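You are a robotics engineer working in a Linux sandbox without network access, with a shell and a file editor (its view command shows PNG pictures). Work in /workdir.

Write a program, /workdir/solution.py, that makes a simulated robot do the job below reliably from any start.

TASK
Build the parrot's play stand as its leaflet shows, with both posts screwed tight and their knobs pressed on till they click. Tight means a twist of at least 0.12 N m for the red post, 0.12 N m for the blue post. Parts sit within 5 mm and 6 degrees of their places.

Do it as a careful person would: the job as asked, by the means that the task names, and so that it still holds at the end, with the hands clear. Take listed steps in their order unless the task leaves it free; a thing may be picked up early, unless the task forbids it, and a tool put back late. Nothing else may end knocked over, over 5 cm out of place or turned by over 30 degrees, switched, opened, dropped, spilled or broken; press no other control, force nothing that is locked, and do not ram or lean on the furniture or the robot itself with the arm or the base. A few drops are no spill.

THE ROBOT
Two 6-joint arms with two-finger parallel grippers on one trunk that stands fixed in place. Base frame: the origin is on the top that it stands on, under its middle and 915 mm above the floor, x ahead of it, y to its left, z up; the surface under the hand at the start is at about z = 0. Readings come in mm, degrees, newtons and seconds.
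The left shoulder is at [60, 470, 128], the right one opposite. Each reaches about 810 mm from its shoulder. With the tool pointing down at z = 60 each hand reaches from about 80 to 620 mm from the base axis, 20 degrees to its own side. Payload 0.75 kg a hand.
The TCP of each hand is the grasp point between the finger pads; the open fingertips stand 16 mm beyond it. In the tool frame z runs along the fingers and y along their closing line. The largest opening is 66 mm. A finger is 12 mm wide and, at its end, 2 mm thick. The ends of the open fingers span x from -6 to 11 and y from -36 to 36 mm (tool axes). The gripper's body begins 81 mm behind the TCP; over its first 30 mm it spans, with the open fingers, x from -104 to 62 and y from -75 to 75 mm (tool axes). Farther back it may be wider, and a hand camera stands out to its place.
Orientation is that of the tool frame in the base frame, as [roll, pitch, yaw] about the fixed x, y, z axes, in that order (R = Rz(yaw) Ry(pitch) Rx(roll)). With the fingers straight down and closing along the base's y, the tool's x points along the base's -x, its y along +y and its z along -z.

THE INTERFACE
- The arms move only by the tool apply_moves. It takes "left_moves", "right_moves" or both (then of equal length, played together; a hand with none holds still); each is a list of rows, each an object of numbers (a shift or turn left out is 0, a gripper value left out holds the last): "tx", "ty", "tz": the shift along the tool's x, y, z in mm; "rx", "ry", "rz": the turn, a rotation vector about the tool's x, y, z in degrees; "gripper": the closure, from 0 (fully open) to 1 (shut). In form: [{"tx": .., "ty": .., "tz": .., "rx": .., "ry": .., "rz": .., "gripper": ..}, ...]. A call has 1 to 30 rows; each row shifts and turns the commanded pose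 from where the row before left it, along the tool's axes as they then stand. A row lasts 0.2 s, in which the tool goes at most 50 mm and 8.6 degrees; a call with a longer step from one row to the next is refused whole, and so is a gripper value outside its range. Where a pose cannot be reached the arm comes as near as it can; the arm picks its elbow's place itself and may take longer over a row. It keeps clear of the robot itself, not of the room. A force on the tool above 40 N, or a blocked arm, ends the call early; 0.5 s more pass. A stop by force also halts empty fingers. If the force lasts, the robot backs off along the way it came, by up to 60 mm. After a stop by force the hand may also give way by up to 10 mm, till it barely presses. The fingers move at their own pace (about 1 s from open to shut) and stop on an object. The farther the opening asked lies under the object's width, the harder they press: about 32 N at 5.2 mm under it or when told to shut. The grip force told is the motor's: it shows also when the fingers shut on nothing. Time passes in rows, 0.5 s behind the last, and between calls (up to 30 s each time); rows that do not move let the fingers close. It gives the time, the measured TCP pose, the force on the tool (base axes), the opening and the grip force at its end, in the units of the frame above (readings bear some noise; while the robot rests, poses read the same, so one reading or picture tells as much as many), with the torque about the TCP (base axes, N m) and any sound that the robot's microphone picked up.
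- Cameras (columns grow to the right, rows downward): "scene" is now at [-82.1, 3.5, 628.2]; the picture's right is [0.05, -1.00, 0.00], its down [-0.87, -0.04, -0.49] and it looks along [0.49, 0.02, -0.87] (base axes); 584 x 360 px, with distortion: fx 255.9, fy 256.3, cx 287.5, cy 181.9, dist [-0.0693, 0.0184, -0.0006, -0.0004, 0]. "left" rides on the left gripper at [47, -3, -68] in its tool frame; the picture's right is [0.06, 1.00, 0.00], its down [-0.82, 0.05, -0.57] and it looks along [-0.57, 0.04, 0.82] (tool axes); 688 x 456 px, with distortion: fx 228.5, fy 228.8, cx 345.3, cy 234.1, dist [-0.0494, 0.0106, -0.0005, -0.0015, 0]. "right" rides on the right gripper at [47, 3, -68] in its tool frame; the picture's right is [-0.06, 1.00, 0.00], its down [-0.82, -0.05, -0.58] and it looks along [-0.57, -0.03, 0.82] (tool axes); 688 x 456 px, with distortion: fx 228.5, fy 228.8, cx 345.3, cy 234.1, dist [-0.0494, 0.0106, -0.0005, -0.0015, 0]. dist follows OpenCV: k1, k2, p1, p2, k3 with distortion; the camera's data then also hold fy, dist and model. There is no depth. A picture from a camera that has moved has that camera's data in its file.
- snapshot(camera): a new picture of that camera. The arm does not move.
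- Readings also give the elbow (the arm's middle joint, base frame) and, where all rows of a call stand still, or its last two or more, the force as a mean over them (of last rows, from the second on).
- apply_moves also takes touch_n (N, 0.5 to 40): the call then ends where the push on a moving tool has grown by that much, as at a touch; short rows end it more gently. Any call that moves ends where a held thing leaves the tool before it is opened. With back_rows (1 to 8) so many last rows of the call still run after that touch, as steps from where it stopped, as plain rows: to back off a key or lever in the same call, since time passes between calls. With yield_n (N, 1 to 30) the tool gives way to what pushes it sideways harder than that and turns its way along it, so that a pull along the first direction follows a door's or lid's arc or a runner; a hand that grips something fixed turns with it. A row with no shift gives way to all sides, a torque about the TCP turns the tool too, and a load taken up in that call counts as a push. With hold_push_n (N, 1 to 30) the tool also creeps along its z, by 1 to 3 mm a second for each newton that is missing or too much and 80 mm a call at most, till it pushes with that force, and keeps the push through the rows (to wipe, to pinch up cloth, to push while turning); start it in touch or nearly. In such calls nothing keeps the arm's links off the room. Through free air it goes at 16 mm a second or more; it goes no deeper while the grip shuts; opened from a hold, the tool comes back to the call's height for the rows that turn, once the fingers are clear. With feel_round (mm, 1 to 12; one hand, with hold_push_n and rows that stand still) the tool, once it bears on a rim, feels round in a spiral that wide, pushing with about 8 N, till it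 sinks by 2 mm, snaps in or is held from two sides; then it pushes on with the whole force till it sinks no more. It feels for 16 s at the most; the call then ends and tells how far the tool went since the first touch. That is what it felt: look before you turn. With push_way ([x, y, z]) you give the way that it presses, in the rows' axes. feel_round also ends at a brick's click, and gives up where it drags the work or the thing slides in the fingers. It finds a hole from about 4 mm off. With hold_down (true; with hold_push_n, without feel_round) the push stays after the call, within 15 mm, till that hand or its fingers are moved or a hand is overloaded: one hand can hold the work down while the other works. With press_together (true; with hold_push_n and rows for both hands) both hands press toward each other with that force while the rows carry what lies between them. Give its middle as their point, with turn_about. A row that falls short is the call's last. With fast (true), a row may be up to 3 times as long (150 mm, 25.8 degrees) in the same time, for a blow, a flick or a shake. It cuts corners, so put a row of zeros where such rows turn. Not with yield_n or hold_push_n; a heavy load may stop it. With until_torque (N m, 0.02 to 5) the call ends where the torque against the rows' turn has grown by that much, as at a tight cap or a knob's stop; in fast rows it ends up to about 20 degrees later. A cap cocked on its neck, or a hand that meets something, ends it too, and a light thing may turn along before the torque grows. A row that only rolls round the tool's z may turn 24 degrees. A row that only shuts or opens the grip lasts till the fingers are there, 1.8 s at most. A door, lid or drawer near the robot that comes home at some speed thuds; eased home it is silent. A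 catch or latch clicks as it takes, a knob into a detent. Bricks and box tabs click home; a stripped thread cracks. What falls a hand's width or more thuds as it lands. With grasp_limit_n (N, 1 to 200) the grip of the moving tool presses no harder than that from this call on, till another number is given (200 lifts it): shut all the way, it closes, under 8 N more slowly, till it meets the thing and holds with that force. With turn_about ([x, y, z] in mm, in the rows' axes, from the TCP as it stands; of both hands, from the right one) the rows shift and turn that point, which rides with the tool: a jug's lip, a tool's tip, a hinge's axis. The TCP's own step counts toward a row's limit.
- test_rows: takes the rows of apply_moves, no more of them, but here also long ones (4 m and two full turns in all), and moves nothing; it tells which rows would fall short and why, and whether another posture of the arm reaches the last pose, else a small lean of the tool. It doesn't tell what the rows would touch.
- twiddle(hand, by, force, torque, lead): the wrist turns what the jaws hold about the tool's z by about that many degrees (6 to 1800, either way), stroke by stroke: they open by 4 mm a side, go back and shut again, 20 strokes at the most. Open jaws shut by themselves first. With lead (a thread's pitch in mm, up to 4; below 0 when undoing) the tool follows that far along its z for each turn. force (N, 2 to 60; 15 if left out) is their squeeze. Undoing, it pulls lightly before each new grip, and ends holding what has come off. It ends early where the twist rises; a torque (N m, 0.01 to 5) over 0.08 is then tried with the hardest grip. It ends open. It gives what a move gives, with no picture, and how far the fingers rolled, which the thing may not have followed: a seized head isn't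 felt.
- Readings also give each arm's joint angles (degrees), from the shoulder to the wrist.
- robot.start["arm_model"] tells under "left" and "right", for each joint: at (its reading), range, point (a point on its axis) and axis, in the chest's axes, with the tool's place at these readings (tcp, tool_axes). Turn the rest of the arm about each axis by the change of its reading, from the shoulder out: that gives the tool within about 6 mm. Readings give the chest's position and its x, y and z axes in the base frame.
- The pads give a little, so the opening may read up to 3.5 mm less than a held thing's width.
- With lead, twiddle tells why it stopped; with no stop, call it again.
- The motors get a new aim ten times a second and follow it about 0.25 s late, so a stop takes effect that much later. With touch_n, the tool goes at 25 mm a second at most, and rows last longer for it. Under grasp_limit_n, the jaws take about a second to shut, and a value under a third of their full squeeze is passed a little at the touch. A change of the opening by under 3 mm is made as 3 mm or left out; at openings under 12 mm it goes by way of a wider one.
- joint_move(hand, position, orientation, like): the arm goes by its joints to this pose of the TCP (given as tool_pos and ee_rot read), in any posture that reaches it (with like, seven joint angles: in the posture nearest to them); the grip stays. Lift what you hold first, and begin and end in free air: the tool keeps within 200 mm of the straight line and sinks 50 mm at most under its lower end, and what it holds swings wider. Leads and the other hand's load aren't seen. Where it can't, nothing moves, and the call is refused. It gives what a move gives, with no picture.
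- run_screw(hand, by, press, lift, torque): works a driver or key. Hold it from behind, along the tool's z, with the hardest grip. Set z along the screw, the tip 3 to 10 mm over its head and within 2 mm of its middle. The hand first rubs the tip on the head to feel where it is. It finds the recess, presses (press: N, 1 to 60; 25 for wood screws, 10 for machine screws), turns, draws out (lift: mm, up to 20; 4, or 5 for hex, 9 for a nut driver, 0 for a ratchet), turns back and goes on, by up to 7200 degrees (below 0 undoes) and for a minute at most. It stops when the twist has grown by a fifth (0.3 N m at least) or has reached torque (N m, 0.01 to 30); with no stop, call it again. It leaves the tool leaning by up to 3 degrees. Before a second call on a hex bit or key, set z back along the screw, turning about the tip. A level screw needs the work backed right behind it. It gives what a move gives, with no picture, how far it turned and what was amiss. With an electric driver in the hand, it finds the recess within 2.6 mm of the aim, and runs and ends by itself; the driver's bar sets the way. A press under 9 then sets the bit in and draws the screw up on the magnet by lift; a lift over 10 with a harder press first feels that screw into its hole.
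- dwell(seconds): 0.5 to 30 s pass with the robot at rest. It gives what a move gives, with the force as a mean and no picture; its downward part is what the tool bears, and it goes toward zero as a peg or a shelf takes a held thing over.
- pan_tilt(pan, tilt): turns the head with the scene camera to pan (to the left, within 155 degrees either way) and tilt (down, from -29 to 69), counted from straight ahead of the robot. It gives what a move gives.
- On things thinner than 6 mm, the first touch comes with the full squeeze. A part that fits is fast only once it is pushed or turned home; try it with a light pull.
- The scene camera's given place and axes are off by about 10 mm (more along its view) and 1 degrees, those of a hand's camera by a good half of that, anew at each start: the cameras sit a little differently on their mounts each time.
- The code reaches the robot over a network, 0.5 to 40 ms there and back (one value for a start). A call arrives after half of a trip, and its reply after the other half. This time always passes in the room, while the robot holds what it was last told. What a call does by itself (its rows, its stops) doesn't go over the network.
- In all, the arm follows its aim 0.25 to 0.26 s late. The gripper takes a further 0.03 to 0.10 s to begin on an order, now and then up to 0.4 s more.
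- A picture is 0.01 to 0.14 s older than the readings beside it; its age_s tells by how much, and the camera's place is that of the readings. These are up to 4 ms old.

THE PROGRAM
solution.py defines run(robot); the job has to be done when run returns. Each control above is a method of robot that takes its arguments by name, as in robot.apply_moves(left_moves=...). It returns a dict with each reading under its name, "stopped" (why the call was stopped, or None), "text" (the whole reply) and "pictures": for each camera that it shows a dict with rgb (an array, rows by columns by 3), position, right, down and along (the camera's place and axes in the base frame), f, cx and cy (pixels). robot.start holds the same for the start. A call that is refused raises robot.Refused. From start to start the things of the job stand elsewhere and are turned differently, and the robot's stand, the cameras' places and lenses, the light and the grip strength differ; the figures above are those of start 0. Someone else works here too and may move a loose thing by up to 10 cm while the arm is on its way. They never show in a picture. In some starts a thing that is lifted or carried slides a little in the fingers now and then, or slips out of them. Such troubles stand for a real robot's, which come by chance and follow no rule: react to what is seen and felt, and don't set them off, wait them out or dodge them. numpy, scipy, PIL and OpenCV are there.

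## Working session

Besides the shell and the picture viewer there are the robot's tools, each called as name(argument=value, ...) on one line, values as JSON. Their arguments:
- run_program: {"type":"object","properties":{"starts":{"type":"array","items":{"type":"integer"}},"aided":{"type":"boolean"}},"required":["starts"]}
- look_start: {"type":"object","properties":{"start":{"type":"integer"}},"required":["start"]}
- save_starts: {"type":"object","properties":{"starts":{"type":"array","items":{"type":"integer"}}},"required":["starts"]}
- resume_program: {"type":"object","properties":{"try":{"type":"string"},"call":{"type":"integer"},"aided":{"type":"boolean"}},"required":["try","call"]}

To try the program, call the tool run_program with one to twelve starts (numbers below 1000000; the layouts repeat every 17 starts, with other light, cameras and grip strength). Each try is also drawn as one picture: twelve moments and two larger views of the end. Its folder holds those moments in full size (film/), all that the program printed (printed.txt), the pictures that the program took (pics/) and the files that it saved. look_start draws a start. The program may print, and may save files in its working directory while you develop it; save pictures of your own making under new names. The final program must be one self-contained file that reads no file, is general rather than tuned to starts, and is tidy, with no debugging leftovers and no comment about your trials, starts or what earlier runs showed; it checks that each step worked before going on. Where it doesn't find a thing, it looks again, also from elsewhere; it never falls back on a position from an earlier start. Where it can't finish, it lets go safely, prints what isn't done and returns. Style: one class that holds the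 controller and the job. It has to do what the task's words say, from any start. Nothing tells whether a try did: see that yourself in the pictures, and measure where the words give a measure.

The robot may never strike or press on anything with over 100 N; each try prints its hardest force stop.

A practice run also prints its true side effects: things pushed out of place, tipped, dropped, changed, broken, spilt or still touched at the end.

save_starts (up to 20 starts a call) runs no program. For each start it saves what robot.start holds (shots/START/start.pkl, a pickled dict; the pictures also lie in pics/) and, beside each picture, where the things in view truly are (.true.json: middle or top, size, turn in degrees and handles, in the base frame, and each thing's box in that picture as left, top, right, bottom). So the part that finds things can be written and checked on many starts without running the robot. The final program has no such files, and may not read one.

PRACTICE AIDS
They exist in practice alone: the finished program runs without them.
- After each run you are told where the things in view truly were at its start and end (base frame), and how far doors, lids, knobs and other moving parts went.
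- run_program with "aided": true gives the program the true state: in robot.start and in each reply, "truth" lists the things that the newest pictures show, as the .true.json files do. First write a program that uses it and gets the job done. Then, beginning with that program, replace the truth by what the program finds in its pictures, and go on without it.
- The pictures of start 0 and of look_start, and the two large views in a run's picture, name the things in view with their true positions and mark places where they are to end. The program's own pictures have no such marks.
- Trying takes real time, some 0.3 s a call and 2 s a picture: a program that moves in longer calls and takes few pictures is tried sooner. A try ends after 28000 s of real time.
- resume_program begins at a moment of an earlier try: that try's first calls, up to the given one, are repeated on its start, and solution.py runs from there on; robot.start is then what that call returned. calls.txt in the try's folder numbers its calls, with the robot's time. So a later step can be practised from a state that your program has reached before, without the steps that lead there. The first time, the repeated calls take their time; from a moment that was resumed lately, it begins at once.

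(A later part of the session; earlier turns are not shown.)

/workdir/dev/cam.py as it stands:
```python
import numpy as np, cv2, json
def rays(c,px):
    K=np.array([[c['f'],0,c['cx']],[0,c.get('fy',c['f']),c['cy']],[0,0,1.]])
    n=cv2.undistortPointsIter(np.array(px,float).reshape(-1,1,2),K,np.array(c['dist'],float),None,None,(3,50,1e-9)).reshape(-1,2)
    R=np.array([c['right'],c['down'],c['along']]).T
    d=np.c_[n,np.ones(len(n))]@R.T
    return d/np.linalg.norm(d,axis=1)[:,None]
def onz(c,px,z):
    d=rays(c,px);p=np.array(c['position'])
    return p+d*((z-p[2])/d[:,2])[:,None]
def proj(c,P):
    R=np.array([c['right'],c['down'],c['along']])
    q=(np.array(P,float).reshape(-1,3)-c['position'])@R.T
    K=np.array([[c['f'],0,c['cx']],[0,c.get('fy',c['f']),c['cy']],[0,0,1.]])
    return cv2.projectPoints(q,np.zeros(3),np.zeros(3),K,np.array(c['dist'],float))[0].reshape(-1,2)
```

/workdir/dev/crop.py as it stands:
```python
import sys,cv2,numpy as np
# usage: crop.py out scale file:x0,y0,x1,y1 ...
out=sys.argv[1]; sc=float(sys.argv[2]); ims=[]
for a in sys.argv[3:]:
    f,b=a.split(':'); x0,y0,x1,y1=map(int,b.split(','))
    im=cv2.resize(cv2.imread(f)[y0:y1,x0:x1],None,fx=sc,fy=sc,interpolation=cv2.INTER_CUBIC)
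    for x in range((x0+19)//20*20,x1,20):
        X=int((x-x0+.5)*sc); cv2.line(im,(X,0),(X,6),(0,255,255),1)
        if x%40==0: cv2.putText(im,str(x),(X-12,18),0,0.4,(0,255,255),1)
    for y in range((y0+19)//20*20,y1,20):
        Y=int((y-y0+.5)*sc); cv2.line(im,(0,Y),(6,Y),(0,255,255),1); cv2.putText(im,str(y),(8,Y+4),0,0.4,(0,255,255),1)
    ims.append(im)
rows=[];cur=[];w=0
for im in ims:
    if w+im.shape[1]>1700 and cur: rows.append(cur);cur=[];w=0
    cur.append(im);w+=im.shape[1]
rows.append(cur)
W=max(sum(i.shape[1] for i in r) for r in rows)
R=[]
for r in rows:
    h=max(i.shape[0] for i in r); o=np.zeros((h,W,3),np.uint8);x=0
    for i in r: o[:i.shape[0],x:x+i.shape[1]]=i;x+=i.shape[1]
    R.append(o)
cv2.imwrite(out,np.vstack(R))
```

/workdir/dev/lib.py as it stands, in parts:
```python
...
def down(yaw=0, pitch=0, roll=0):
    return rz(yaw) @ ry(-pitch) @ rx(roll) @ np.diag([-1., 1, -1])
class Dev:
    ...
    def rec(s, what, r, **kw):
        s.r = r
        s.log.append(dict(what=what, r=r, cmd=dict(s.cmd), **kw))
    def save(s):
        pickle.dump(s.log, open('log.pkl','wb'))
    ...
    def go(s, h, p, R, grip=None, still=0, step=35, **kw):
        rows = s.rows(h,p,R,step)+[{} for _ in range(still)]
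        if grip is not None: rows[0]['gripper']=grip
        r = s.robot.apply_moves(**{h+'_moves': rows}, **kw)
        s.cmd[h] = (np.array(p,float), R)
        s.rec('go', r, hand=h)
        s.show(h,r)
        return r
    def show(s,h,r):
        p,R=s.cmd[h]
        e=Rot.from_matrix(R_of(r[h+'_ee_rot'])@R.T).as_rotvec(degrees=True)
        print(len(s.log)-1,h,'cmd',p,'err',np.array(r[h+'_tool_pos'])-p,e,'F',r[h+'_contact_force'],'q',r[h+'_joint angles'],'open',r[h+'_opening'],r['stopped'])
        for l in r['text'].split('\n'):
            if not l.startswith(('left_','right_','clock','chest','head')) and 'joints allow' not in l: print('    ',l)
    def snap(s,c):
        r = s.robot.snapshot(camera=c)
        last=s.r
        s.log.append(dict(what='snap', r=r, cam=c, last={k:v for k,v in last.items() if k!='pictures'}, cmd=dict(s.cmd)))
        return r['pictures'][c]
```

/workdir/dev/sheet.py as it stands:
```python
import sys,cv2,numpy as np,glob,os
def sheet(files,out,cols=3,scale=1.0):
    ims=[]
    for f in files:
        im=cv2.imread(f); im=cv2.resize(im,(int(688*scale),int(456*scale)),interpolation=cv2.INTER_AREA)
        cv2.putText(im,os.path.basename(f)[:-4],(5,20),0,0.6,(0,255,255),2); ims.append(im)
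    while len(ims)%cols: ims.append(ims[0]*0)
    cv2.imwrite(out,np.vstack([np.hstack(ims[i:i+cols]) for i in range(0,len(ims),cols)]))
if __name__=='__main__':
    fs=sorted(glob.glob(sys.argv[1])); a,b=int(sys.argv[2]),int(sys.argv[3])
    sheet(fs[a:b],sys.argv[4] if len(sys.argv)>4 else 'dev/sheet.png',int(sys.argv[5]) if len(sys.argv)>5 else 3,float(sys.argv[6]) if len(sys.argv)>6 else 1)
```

View /workdir/dev/c.png

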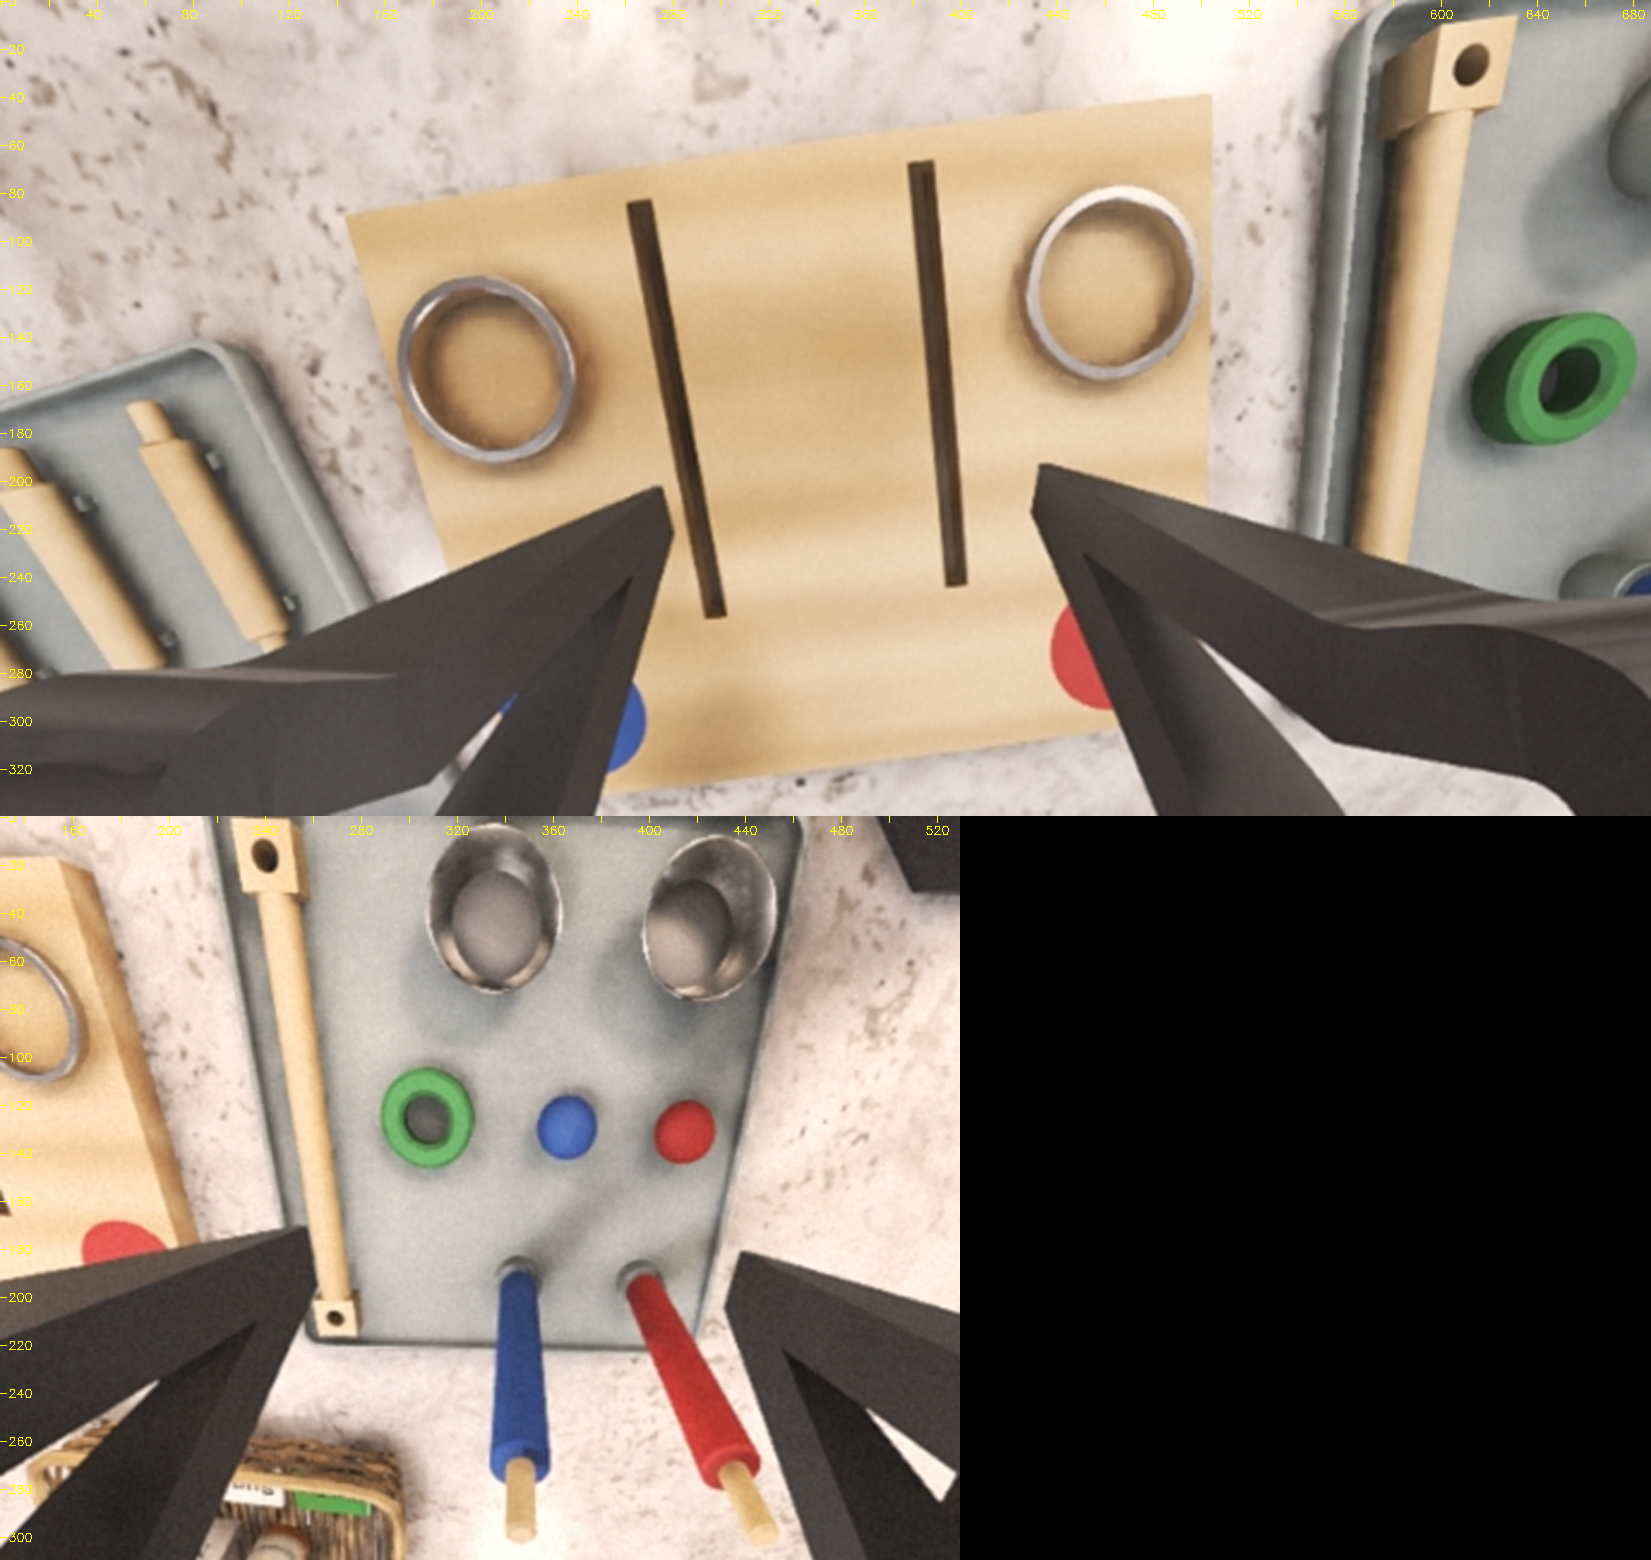

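```bash
cd /workdir && cat > dev/rough.py <<'E'
import sys;sys.path.insert(0,'dev')
from cam import *
from scipy.optimize import least_squares
from scipy.spatial.transform import Rotation as Rot
np.set_printoptions(precision=1,suppress=True)
def L(n): return json.load(open(f'runs/004_start1/pics/{n}.json'))
def adj(c,x):
    c=dict(c);R=Rot.from_rotvec(x[:3],degrees=True).as_matrix()
    for k in('right','down','along'): c[k]=R@np.array(c[k])
    c['position']=np.array(c['position'])+x[3:6];return c
c=L('010_right')
def res(x):
    p=onz(adj(c,x),[[144,89],[504,39],[270,329],[460,305],[187,235],[502,200]],24)
    return np.r_[p[0,:2]-[157,-230],p[1,:2]-[157,50],p[2,0]-377,p[3,0]-377,p[4,1]+230,p[5,1]-50,x[:3]/30,x[3:]/50]
s=least_squares(res,np.zeros(6));print(s.x,s.fun);c=adj(c,s.x)
def loc(p): return np.c_[-(p[:,1]+90),p[:,0]-267]
print('slots',loc(onz(c,[[260,84],[271,83],[293,257],[302,256],[377,67],[388,66],[393,244],[402,243]],24)))
print('rings',loc(onz(c,[[165,150],[240,157],[199,115],[206,192],[427,118],[501,116],[466,77],[460,158]],35)))
print('discs',loc(onz(c,[[268,299],[437,272],[460,295]],24)))
print('trays',onz(c,[[0,170],[80,141],[105,150],[155,250],[555,40],[540,230]],12))
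print('perch',onz(c,[[599,10],[631,6],[624,42],[594,47],[612,26]],23))
c=L('068_left')
def res(x):
    cc=adj(c,x)
    p=proj(cc,[[262,197,18],[265,270,16],[267,332,16],[179,234,40],[181,324,40],[353,245,213],[354,320,213]])-[[307,125],[365,129],[415,131],[336,38],[426,42],[346.5,298],[447,298]]
    return np.r_[p.ravel(),x[:3]/30,x[3:]/50]
s=least_squares(res,np.zeros(6));print(s.x,s.fun);c=adj(c,s.x)
print('tray',onz(c,[[217,20],[255,210],[270,220],[400,223],[420,205],[464,20]],12))
print('perch',onz(c,[[240,17],[269,209]],23))
for z in range(170,190,4): print(z,proj(c,[[353,245,z]]))
c=L('050_right')
ax=np.array([np.cos(np.radians(8)),np.sin(np.radians(8)),0]);ay=np.array([-ax[1],ax[0],0]);o=np.array([362,-366,5.])-4*ax
def onp(c,px):
    d=rays(c,px);p=c['position'];P=p+d*(((o-p)@ax)/(d@ax))[:,None];return np.c_[(P-o)@ay,P[:,2]-5]
def res(x):
    cc=adj(c,x);p=onp(cc,[[254,149],[431,115],[460,195],[429,306],[253,203]])
    return np.r_[p[0]-[-70,0],p[1]-[70,0],p[2,0]-70,p[3,1]-134,p[4,0]+70,x[:3]/3,x[3:]/5]
s=least_squares(res,np.zeros(6));print(s.x,s.fun);c=adj(c,s.x)
print(onp(c,[[253,203],[271,200],[270,187],[282,185],[283,197],[300,195],[303,232],[321,229],[319,213],[333,211],[336,227],[355,224],[362,266],[380,263],[378,244],[394,242],[399,260],[419,258],[429,306],[451,303],[447,281],[288,138],[393,118],[290,152],[395,132]]))
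E
python3 dev/rough.py
```

```text
[ 2.4  2.2 -4.1 -1.6 -1.   6.1] [-0.5 -0.3 -0.2 -0.2  0.3  0.5  0.9 -0.4  0.1  0.1 -0.1 -0.  -0.   0.1]
slots [[  49.8 -100.8]
 [  41.3 -100.3]
 [  49.5   39.9]
 [  41.4   40. ]
 [ -40.6 -101.1]
 [ -49.  -100.9]
 [ -40.5   39.8]
 [ -48.6   40. ]]
rings [[ 129.1  -61.9]
 [  72.4  -48.5]
 [  96.3  -82.3]
 [ 105.6  -26.3]
 [ -72.4  -58.2]
 [-129.9  -53.5]
 [-103.2  -83.2]
 [ -96.9  -26.2]]
discs [[  80.7   77.9]
 [ -79.4   72.4]
 [-101.2   99.6]]
trays [[ 196.1 -388.1   12. ]
 [ 182.1 -308.2   12. ]
 [ 192.3 -288.9   12. ]
 [ 286.5 -273.5   12. ]
 [ 156.2  101.3   12. ]
 [ 316.3   97.8   12. ]]
perch [[145.1 123.6  23. ]
 [145.8 147.3  23. ]
 [168.5 146.6  23. ]
 [169.  123.2  23. ]
 [156.6 135.3  23. ]]
[ 0.4  2.3 -2.8 12.   9.5 -2.8] [ 0.4  0.2  0.8 -0.9 -0.8 -0.3 -0.3 -0.2 -0.2  0.6 -0.1 -0.2  0.2  0.4
  0.   0.1 -0.1  0.2  0.2 -0.1]
tray [[159.7 108.2  12. ]
 [382.9 105.9  12. ]
 [400.4 126.3  12. ]
 [404.3 332.9  12. ]
 [372.5 359.4  12. ]
 [156.6 369.4  12. ]]
perch [[159.8 136.9  23. ]
 [375.7 131.9  23. ]]
170 [[346.  260.5]]
174 [[346.  263.4]]
178 [[346.1 266.4]]
182 [[346.1 269.5]]
186 [[346.1 272.7]]
[ 4.9  1.7 -3.9 -6.3 -0.5  1.3] [-0.1  0.1 -0.1 -0.2 -0.2  0.   0.5  1.6  0.6 -1.3 -1.3 -0.1  0.3]
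[[-69.5  49.4]
 [-56.1  49.6]
 [-56.8  38.6]
 [-47.7  38.9]
 [-47.2  49. ]
 [-34.9  49.8]
 [-34.4  78. ]
 [-22.3  77.9]
 [-22.6  66.2]
 [-13.1  66.5]
 [-12.4  78.3]
 [  0.   78.4]
 [  0.3 106.1]
 [ 11.2 106. ]
 [ 12.1  94. ]
 [ 22.   94.4]
 [ 22.6 105.9]
 [ 34.4 106.6]
 [ 33.6 134. ]
 [ 45.7 134.2]
 [ 46.7 122.2]
 [-41.9  -4.1]
 [ 41.5  -4. ]
 [-40.7  10.3]
 [ 40.1  10. ]]
```

```bash
cd /workdir
cat > dev/hist.py <<'E'
import pickle,numpy as np,cv2
tiles=[]
for s in [0,2,4,7,8,9,13,14,16]:
    d=pickle.load(open(f'shots/{s}/start.pkl','rb'));row=[]
    for c in('scene','left','right'):
        im=cv2.GaussianBlur(d['pictures'][c]['rgb'].astype(np.float32),(0,0),0.8)
        l=np.log(im+10);a=l[...,0]-l[...,1];b=l[...,1]-l[...,2]
        m=(im.min(2)>110)&(im.max(2)<250)&(np.hypot(a,b)<.2)
        a0,b0=np.median(a[m]),np.median(b[m]);a=a-a0;b=b-b0
        k=im.max(2)>70
        H=np.histogram2d(-b[k],a[k],bins=210,range=[[-1.4,1.4],[-1.2,1.6]])[0]
        t=cv2.applyColorMap(np.clip(np.log1p(H)*60,0,255).astype(np.uint8),cv2.COLORMAP_INFERNO)
        for v in(-1,-.5,0,.5,1,1.5):
            cv2.line(t,(int((v+1.2)*75),0),(int((v+1.2)*75),210),(70,70,70),1);cv2.line(t,(0,int((v+1.4)*75)),(210,int((v+1.4)*75)),(70,70,70),1)
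        cv2.putText(t,f'{s} {c} {a0:.2f} {b0:.2f}',(2,205),0,.4,(255,255,255),1);row.append(t)
    tiles.append(np.vstack(row))
cv2.imwrite('dev/c.png',np.hstack(tiles))
E
python3 dev/hist.py
```

```text
(no output)
```

View /workdir/dev/c.png

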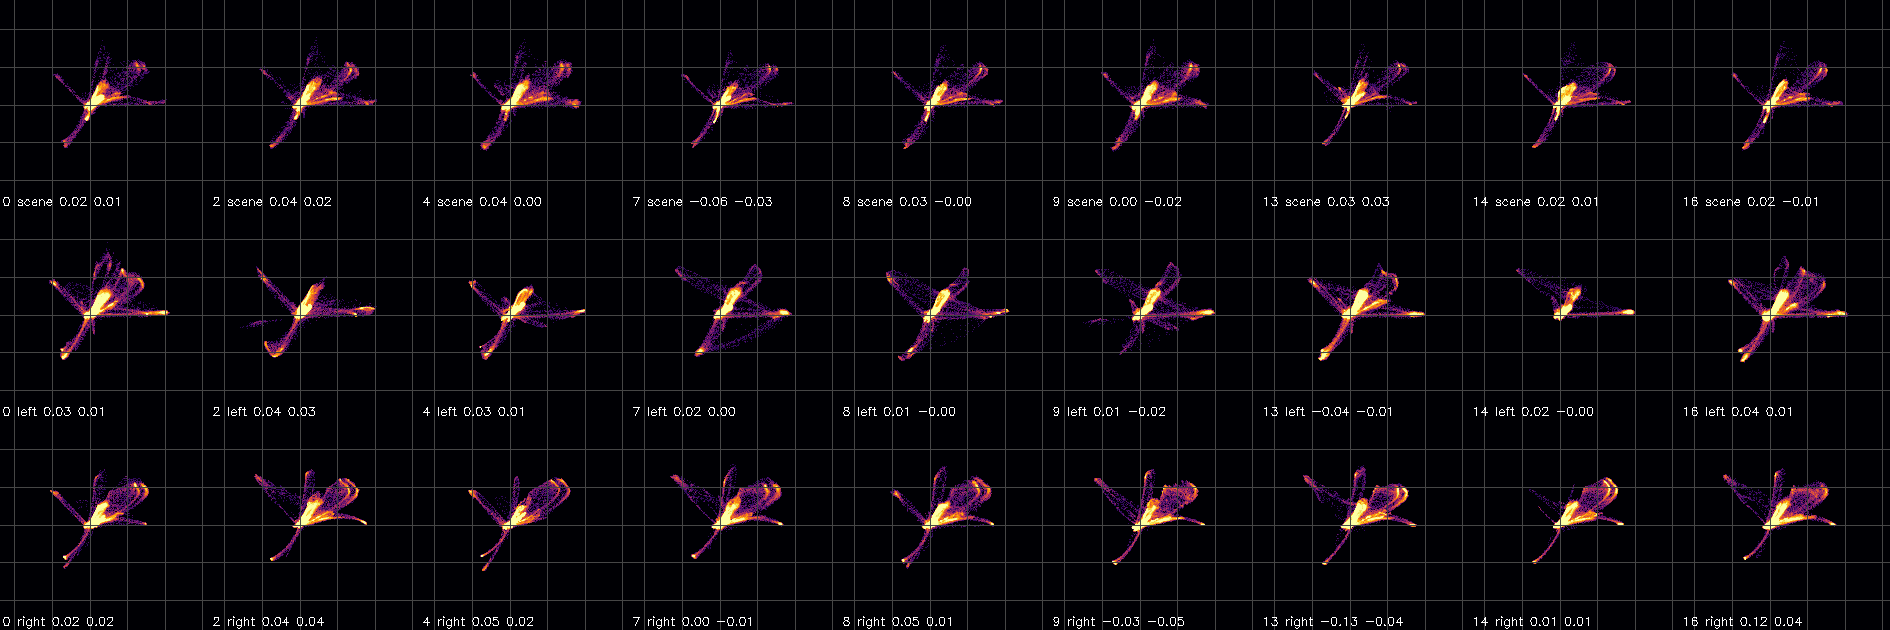

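```bash
mkdir -p /workdir/src && cd /workdir && cat > src/a_geometry.py <<'E'
"""Builds the parrot's play stand with two arms, steered by the hand cameras.

Lengths are in mm and angles in degrees.  A pose is a 4 x 4 matrix in the robot's base frame.
"""
from types import SimpleNamespace as Record

import cv2
import numpy as np
from scipy.spatial.transform import Rotation

X, Y, Z = np.eye(3)


# ---------------------------------------------------------------- poses

def unit(v):
    v = np.asarray(v, float)
    return v / np.maximum(np.linalg.norm(v, axis=-1, keepdims=True), 1e-9)


def turn(vector):
    """The rotation matrix of a rotation vector."""
    return cv2.Rodrigues(np.radians(np.asarray(vector, float)))[0]


def turn_of(matrix):
    """The rotation vector of a rotation matrix."""
    return Rotation.from_matrix(matrix[:3, :3]).as_rotvec(degrees=True)


def pose(place=(0, 0, 0), axes=None):
    t = np.eye(4)
    t[:3, 3] = place
    if axes is not None:
        t[:3, :3] = axes
    return t


def flat(x, y, z, yaw=0.0):
    return pose((x, y, z), turn(yaw * Z))


def inverse(t):
    return pose(-t[:3, :3].T @ t[:3, 3], t[:3, :3].T)


def apply(t, points):
    return np.asarray(points, float) @ t[:3, :3].T + t[:3, 3]


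def shifted(t, shift):
    return pose(t[:3, 3] + shift, t[:3, :3])


def nudged(t, step):
    """The pose shifted by step[:3] and turned about its own origin by step[3:], in the outer axes."""
    return pose(t[:3, 3] + step[:3], turn(step[3:6]) @ t[:3, :3])


def gap(a, b):
    """The step with which nudged() takes pose a to pose b."""
    return np.r_[b[:3, 3] - a[:3, 3], turn_of(b[:3, :3] @ a[:3, :3].T)]


def yaw_of(t):
    return np.degrees(np.arctan2(t[1, 0], t[0, 0]))


def wrap(angle, period=360.0):
    return (angle + period / 2) % period - period / 2


def angle_between(a, b):
    return np.degrees(np.arccos(np.clip(unit(a) @ unit(b), -1, 1)))


def align(a, b):
    """The smallest rotation that takes direction a to direction b."""
    return turn(unit(np.cross(a, b)) * angle_between(a, b))


def cross(a, b):
    return a[..., [1, 2, 0]] * b[..., [2, 0, 1]] - a[..., [2, 0, 1]] * b[..., [1, 2, 0]]
E
cat > src/b_shapes.py <<'E'


# ---------------------------------------------------------------- shapes
# A shape lists what of a thing can be seen (edges, rods, balls) and the room it takes up (solids).
# An edge is a set of points with their tangents and the normals of the two faces that meet there.

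HUES = ('wood', 'red', 'blue', 'green', 'yellow', 'orange', 'dark', 'tray', 'steel', 'finger')
STEP = 3.0


def edge(points, tangents, first, second, hue, painted=False):
    rows = np.zeros((len(points), 14))
    rows[:, 0:3], rows[:, 3:6], rows[:, 6:9], rows[:, 9:12] = points, tangents, first, second
    rows[:, 12], rows[:, 13] = HUES.index(hue), painted
    return rows


def spread(a, b, step=STEP):
    a, b = np.asarray(a, float), np.asarray(b, float)
    count = max(2, int(np.linalg.norm(b - a) / step + 0.37))
    return a + np.outer((np.arange(count) + 1) / (count + 1), b - a)


def line(a, b, first, second, hue, painted=False, step=STEP):
    return edge(spread(a, b, step), unit(np.subtract(b, a)), first, second, hue, painted)


def circle(centre, axis, radius, hue, painted=False, side=1, step=STEP):
    """A rim whose flat face looks along axis; side is -1 where the thing lies outside the circle."""
    axis = np.asarray(axis, float)
    u = unit(np.cross(axis, Y if abs(axis[1]) < 0.9 else X))
    angles = np.linspace(0, 2 * np.pi, max(12, int(6.3 * radius / step + 0.37)), endpoint=False)
    out = np.outer(np.cos(angles), u) + np.outer(np.sin(angles), np.cross(axis, u))
    return edge(centre + radius * out, np.cross(axis, out), axis, side * out, hue, painted)


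def outline(corners, normal, hue, painted=False, step=STEP):
    """The edges of a flat face whose corners run anticlockwise about its normal."""
    corners = np.asarray(corners, float)
    return np.vstack([line(a, b, normal, unit(np.cross(b - a, normal)), hue, painted, step)
                      for a, b in zip(corners, np.roll(corners, -1, 0))])


def prism(corners, rise, hue, step=STEP):
    """The edges of a face (corners anticlockwise about rise) that is drawn out by rise."""
    corners, up = np.asarray(corners, float), unit(rise)
    rows = [outline(corners + rise, up, hue, step=step), outline(corners[::-1], -up, hue, step=step)]
    for a, b, c in zip(np.roll(corners, 1, 0), corners, np.roll(corners, -1, 0)):
        if np.cross(b - a, c - b) @ up > 0:
            rows.append(line(b, b + rise, unit(np.cross(b - a, up)), unit(np.cross(c - b, up)), hue, step=step))
    return np.vstack(rows)


def rectangle(x0, x1, y0, y1, z):
    return [(x0, y0, z), (x1, y0, z), (x1, y1, z), (x0, y1, z)]


def rod(a, b, radius, hue):
    points = spread(a, b)
    rows = np.zeros((len(points), 8))
    rows[:, 0:3], rows[:, 3:6], rows[:, 6], rows[:, 7] = points, unit(np.subtract(b, a)), radius, HUES.index(hue)
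    return rows


def box(x0, x1, y0, y1, z0, z1, round_about=None):
    """A solid: a box, or the cylinder in it about the given axis (0, 1 or 2)."""
    low, high = np.array([x0, y0, z0], float), np.array([x1, y1, z1], float)
    return Record(middle=(low + high) / 2, half=(high - low) / 2, axis=round_about)


def drum(radius, z0, z1, x=0.0, y=0.0):
    return box(x - radius, x + radius, y - radius, y + radius, z0, z1, 2)


def shape(edges=(), rods=(), ball=None, solids=()):
    return Record(edges=np.vstack([np.zeros((0, 14)), *edges]), rods=np.vstack([np.zeros((0, 8)), *rods]),
                  ball=ball, solids=list(solids))


def contour(form, eye):
    """The points of a shape that can show as an edge from eye: points, tangents, outward ways, hues."""
    e = form.edges
    sight = unit(eye - e[:, 0:3])
    first, second = (sight * e[:, 6:9]).sum(1), (sight * e[:, 9:12]).sum(1)
    painted = e[:, 13] > 0
    keep = np.where(painted, first > 0.15, first * second < 0)
    out = np.where(painted[:, None], e[:, 9:12], e[:, 6:9] + e[:, 9:12])
    parts = [(e[keep, 0:3], e[keep, 3:6], out[keep], e[keep, 12])]
    r = form.rods
    if len(r):
        across = eye - r[:, 0:3]
        across -= (across * r[:, 3:6]).sum(1, keepdims=True) * r[:, 3:6]
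        cos = r[:, 6:7] / np.maximum(np.linalg.norm(across, axis=1, keepdims=True), 1e-6)
        keep = cos[:, 0] < 0.9
        r, cos, across = r[keep], cos[keep], unit(across[keep])
        for sign in (1, -1):
            out = cos * across + sign * np.sqrt(1 - cos ** 2) * cross(r[:, 3:6], across)
            parts.append((r[:, 0:3] + r[:, 6:7] * out, r[:, 3:6], out, r[:, 7]))
    if form.ball:
        middle, radius, hue = form.ball
        way = unit(eye - middle)
        cos = min(radius / np.linalg.norm(eye - middle), 0.9)
        rim = circle(middle + radius * cos * way, way, radius * np.sqrt(1 - cos ** 2), hue, step=2.0)
        rim = rim[rim[:, 2] > 1.0]
        parts.append((rim[:, 0:3], rim[:, 3:6], rim[:, 9:12], rim[:, 12]))
    return [np.concatenate(column) for column in zip(*parts)]


def hides(solid, eye, points, margin):
    """Which of the points lie behind the solid, grown by margin, as seen from eye."""
    start, way, half = eye - solid.middle, points - eye, np.maximum(solid.half + margin, 0.1)
    way = np.where(np.abs(way) < 1e-9, 1e-9, way)
    a, b = (-half - start) / way, (half - start) / way
    enter, leave = np.minimum(a, b), np.maximum(a, b)
    if solid.axis is not None:
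        i, j = [k for k in range(3) if k != solid.axis]
        square = way[:, i] ** 2 + way[:, j] ** 2
        middle = -(start[i] * way[:, i] + start[j] * way[:, j]) / square
        chord = middle ** 2 - (start[i] ** 2 + start[j] ** 2 - half[i] ** 2) / square
        root = np.sqrt(np.maximum(chord, 0))
        enter[:, i], leave[:, i] = middle - root, np.where(chord > 0, middle + root, -1)
    enter, leave = enter.max(1), leave.min(1)
    free = 1 - (2.0 + 2 * max(margin, 0)) / np.linalg.norm(way, axis=1)
    return (enter < leave) & (enter < free) & (leave > 0)


def distance_to(solid, points):
    """The distance of the points from the solid, below zero inside it."""
    d = np.abs(points - solid.middle)
    if solid.axis is None:
        d = d - solid.half
    else:
        i, j = [k for k in range(3) if k != solid.axis]
        d = np.stack([np.hypot(d[..., i], d[..., j]) - solid.half[i], d[..., solid.axis] - solid.half[solid.axis]], -1)
    return np.linalg.norm(np.maximum(d, 0), axis=-1) + np.minimum(d.max(-1), 0)
E
cat > src/d_vision.py <<'E'


# ---------------------------------------------------------------- pictures

# Hue angle (from, to) and saturation (from, to) of each paint in the plane of log(R/G) and log(G/B).
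PAINTS = {'wood': (42, 88, 0.15, 0.66), 'red': (-16, 11, 0.45, 9), 'blue': (-142, -98, 0.3, 9),
          'green': (112, 158, 0.28, 9), 'yellow': (69, 100, 0.47, 9), 'orange': (20, 54, 0.5, 9)}


def ramp(value, middle, width):
    return np.clip((value - middle) / width + 0.5, 0, 1)


def develop(data):
    """A picture with its lens, its camera's pose as read, and its colours set against the white."""
    rgb = np.asarray(data['rgb'], np.float32)
    soft = cv2.GaussianBlur(rgb, (0, 0), 0.7)
    log = np.log(soft + 10)
    a, b = log[..., 0] - log[..., 1], log[..., 1] - log[..., 2]
    pale = (soft.min(2) > 100) & (soft.max(2) < 252)
    white = np.zeros(2)
    for reach in (0.2, 0.12, 0.08):
        near = pale & (np.hypot(a - white[0], b - white[1]) < reach)
        if near.sum() > 1500:
            white = np.array([np.median(a[near]), np.median(b[near])])
    a, b = a - white[0], b - white[1]
    axes = np.array([data['right'], data['down'], data['along']], float).T
    return Record(rgb=soft, light=log.mean(2), hue=np.degrees(np.arctan2(b, a)), strength=np.hypot(a, b),
                  focal=np.array([data['f'], data.get('fy', data['f'])]), centre=np.array([data['cx'], data['cy']]),
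                  lens=np.array(data.get('dist', np.zeros(5)), float), size=np.array(rgb.shape[1::-1]),
                  pose=pose(data['position'], Rotation.from_matrix(axes).as_matrix()),
                  free=np.ones(rgb.shape[:2], np.uint8), maps={})


def paint_map(picture, hue):
    """How much each pixel looks like that paint, from 0 to 1."""
    if hue not in picture.maps:
        a0, a1, s0, s1 = PAINTS[hue]
        picture.maps[hue] = (ramp(picture.hue, a0, 10) * ramp(picture.hue, a1, -10) * ramp(picture.strength, s0, 0.5 * s0)
                             * ramp(picture.strength, s1, -0.2) * ramp(picture.rgb.max(2), 45, 25)).astype(np.float32)
    return picture.maps[hue]


def project(picture, points):
    """The pixels of points in the camera's frame; what lies behind the camera comes out far off."""
    k1, k2, p1, p2, k3 = picture.lens
    depth = np.maximum(points[..., 2], 1e-3)
    x, y = np.clip(points[..., 0] / depth, -3, 3), np.clip(points[..., 1] / depth, -3, 3)
    r2 = x * x + y * y
    radial = 1 + np.minimum(r2, 4) * (k1 + np.minimum(r2, 4) * (k2 + np.minimum(r2, 4) * k3))
    return np.stack([x * radial + 2 * p1 * x * y + p2 * (r2 + 2 * x * x),
                     y * radial + p1 * (r2 + 2 * y * y) + 2 * p2 * x * y], -1) * picture.focal + picture.centre


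def sight_lines(picture, pixels):
    """The directions of pixels in the base frame."""
    pixels = np.asarray(pixels, float).reshape(-1, 2)
    way = np.c_[(pixels - picture.centre) / picture.focal, np.ones(len(pixels))]
    for _ in range(12):
        way[:, :2] += (pixels - project(picture, way)) / picture.focal
    return unit(way @ picture.pose[:3, :3].T)


def on_level(picture, pixels, height):
    way, eye = sight_lines(picture, pixels), picture.pose[:3, 3]
    return eye + way * ((height - eye[2]) / np.minimum(way[:, 2], -0.02))[:, None]


def sample(image, pixels):
    pixels = pixels.astype(np.float32)
    return cv2.remap(image, pixels[..., 0], pixels[..., 1], cv2.INTER_LINEAR, borderMode=cv2.BORDER_REPLICATE)


def in_view(picture, pixels, border=4):
    inside = ((pixels > border) & (pixels < picture.size - 1 - border)).all(-1)
    index = np.clip(np.rint(pixels), 0, picture.size - 1).astype(int)
    return inside & (picture.free[index[..., 1], index[..., 0]] > 0)


def visible_contour(picture, name, scene):
    """The contour points of one thing that show.  scene maps names to (shape, pose in the camera's frame)."""
    form, place = scene[name]
    points, tangents, outs, hues = contour(form, inverse(place)[:3, 3])
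    seen = apply(place, points)
    pixels = project(picture, seen)
    keep = (seen[:, 2] > 12) & in_view(picture, pixels)
    for other, (other_form, other_place) in scene.items():
        if keep.any():
            back = inverse(other_place)
            there = apply(back, seen[keep])
            hidden = np.zeros(len(there), bool)
            for solid in other_form.solids:
                hidden |= hides(solid, back[:3, 3], there, -0.7 if other == name else 0.6)
            keep[np.flatnonzero(keep)[hidden]] = False
    points, tangents, outs, hues, pixels = points[keep], tangents[keep], outs[keep], hues[keep], pixels[keep]
    along = project(picture, apply(place, points + 0.3 * tangents)) - pixels
    normals = unit(along)[:, ::-1] * [1, -1]
    outward = ((project(picture, apply(place, points + 0.3 * outs)) - pixels) * normals).sum(1)
    weights = np.minimum(np.linalg.norm(along, axis=1) / 0.3 * STEP / 2.5, 1.0)
    return Record(points=points, pixels=pixels, normals=normals * np.sign(outward)[:, None], hues=hues.astype(int),
                  weights=weights)


def find_edges(picture, marks, reach):
    """Searches across each contour point for its edge; adds the edge's pixel and whether there was one."""
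    count = len(marks.points)
    marks.edges, marks.found = marks.pixels.copy(), np.zeros(count, bool)
    if not count:
        return marks
    offsets = np.arange(-reach - 3, reach + 3.1, 0.5)
    grid = marks.pixels[:, None] + offsets[:, None] * marks.normals[:, None]
    along = marks.normals[:, None, ::-1] * [1, -1]
    colours = (sample(picture.rgb, grid) + sample(picture.rgb, grid + along) + sample(picture.rgb, grid - along)) / 3
    slope = np.zeros(grid.shape[:2])
    slope[:, 1:-1] = np.linalg.norm(colours[:, 2:] - colours[:, :-2], axis=2)
    fits = np.zeros(grid.shape[:2])
    for index in np.unique(marks.hues):
        rows, hue = marks.hues == index, HUES[index]
        values = sample(paint_map(picture, hue) if hue in PAINTS else picture.light, grid[rows])
        inner, outer = np.roll(values, 4, 1), np.roll(values, -4, 1)
        if hue in PAINTS:
            fits[rows] = inner * (1 - 0.7 * outer) * np.minimum(slope[rows] / 14, 1) * ramp(slope[rows], 40, 200)
        elif hue == 'steel':
            fits[rows] = np.minimum(slope[rows] / 60, 1)
        else:
            fits[rows] = np.minimum((outer - inner) / {'dark': 1.2, 'tray': 0.6, 'finger': 1.0}[hue], 1)
            if hue == 'tray':
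                fits[rows] *= ramp(np.roll(sample(picture.strength, grid[rows]), -4, 1), 0.16, -0.08)
    peak = (slope >= np.roll(slope, 1, 1)) & (slope > np.roll(slope, -1, 1)) & (np.abs(offsets) <= reach)
    fits *= peak & (fits > 0.1) & in_view(picture, grid, 2)
    best = np.argmax(fits * np.exp(-(offsets / reach) ** 2), 1)
    rows = np.arange(count)
    marks.found = fits[rows, best] > 0
    best = np.clip(best, 1, len(offsets) - 2)
    left, middle, right = slope[rows, best - 1], slope[rows, best], slope[rows, best + 1]
    fine = np.clip(0.5 * (left - right) / np.minimum(left - 2 * middle + right, -1e-6), -0.5, 0.5)
    marks.edges = marks.pixels + (offsets[best] + 0.5 * fine)[:, None] * marks.normals
    return marks


def fit(pictures, stage, names, spread_of, reaches=(8, 5, 3, 2), start=None):
    """Fits the numbers x so that the named things lie on their edges in the pictures.

    stage(x) gives, for each picture, the scene that visible_contour() takes; spread_of is how far each number may
    be expected to lie from zero.  The result holds x, its covariance, and for each name the share of its contour that
    was matched and the number of points that showed.
    """
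    spread_of = np.asarray(spread_of, float)
    prior = np.diag(spread_of ** -2.0) if spread_of.ndim == 1 else np.linalg.inv(spread_of)
    x = np.zeros(len(prior)) if start is None else np.array(start, float)
    for reach in reaches:
        scenes = stage(x)
        sets = [(i, name, find_edges(picture, visible_contour(picture, name, scenes[i]), reach))
                for i, picture in enumerate(pictures) for name in names if name in scenes[i]]
        found = np.concatenate([marks.found * marks.weights for _, _, marks in sets])

        def misses(values):
            now = stage(values)
            return np.concatenate([((project(pictures[i], apply(now[i][name][1], marks.points)) - marks.edges)
                                    * marks.normals).sum(1) for i, name, marks in sets])

        miss = misses(x)
        slopes = np.stack([(misses(x + 0.01 * step) - miss) / 0.01 for step in np.eye(len(x))], 1)
        step = np.zeros(len(x))
        for width in np.geomspace(reach / 2, max(reach / 8, 0.4), 6):
            weights = found / (1 + ((miss + slopes @ step) / width) ** 2) ** 1.5 / max(width, 0.8) ** 2
            information = slopes.T @ (slopes * weights[:, None]) + prior
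            step = -np.linalg.solve(information, slopes.T @ (weights * miss) + prior @ x)
        x = x + step
        miss = miss + slopes @ step
    matched, shown, at = {name: 0.0 for name in names}, {name: 0.0 for name in names}, 0
    for _, name, marks in sets:
        count = len(marks.points)
        matched[name] += (found[at:at + count] * (np.abs(miss[at:at + count]) < 1.0)).sum()
        shown[name] += marks.weights.sum()
        at += count
    return Record(x=x, covariance=np.linalg.inv(information), matched=matched, shown=shown, sets=sets,
                  share={name: matched[name] / max(shown[name], 1.0) for name in names})
E
cat > dev/core.py <<'E'
import glob,os
for f in sorted(glob.glob('/workdir/src/[a-y]_*.py')): exec(compile(open(f).read(),f,'exec'))
np.set_printoptions(precision=2,suppress=True,linewidth=170)
def draw(pic,sets,scale=2,crop=None,raw=None):
    im=cv2.resize(np.clip(pic.rgb,0,255).astype(np.uint8)[:,:,::-1],None,fx=scale,fy=scale,interpolation=cv2.INTER_CUBIC)
    for s in sets:
        m=s[2]
        for p,e,f in zip(m.pixels,m.edges,m.found):
            ok=f and np.linalg.norm(p-e)<1
            cv2.circle(im,tuple(np.rint(((p+.5)*scale-.5)*16).astype(int)),20,(0,255,0) if ok else (255,0,255),-1,cv2.LINE_AA,4)
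    if crop: im=im[int(crop[1]*scale):int(crop[3]*scale),int(crop[0]*scale):int(crop[2]*scale)]
    return im
def tile(ims,cols,out='/workdir/dev/c.png'):
    h=max(i.shape[0] for i in ims);w=max(i.shape[1] for i in ims)
    ims=[cv2.copyMakeBorder(i,0,h-i.shape[0],0,w-i.shape[1],0) for i in ims]
    while len(ims)%cols: ims.append(ims[0]*0)
    cv2.imwrite(out,np.vstack([np.hstack(ims[i:i+cols]) for i in range(0,len(ims),cols)]))
E
cat > solution.py <<'E'
import sys; sys.path.insert(0,'/workdir/dev')
from lib import *
def run(robot):
    d=Dev(robot)
    p=d.cmd['left'][0]
    if p[1]<200: d.go('left',[287,100,262],down())
    d.go('left',[330,430,290],down())
    d.go('left',[450,480,120],down()); 
    d.go('right',[300,-400,300],down(-20)); d.go('right',[200,-680,300],down(-60)); d.go('right',[180,-700,120],down(-60))
    for g in (0,.2,.4,.55,.7,.85,1,0):
        r=robot.apply_moves(left_moves=[{'gripper':g},{},{}],right_moves=[{'gripper':g},{},{}]); d.rec('grip',r); d.show('left',r); print(r['right_opening'],r['clock'])
        d.snap('left'); d.snap('right')
    d.save()
E
```

```text
(no output)
```

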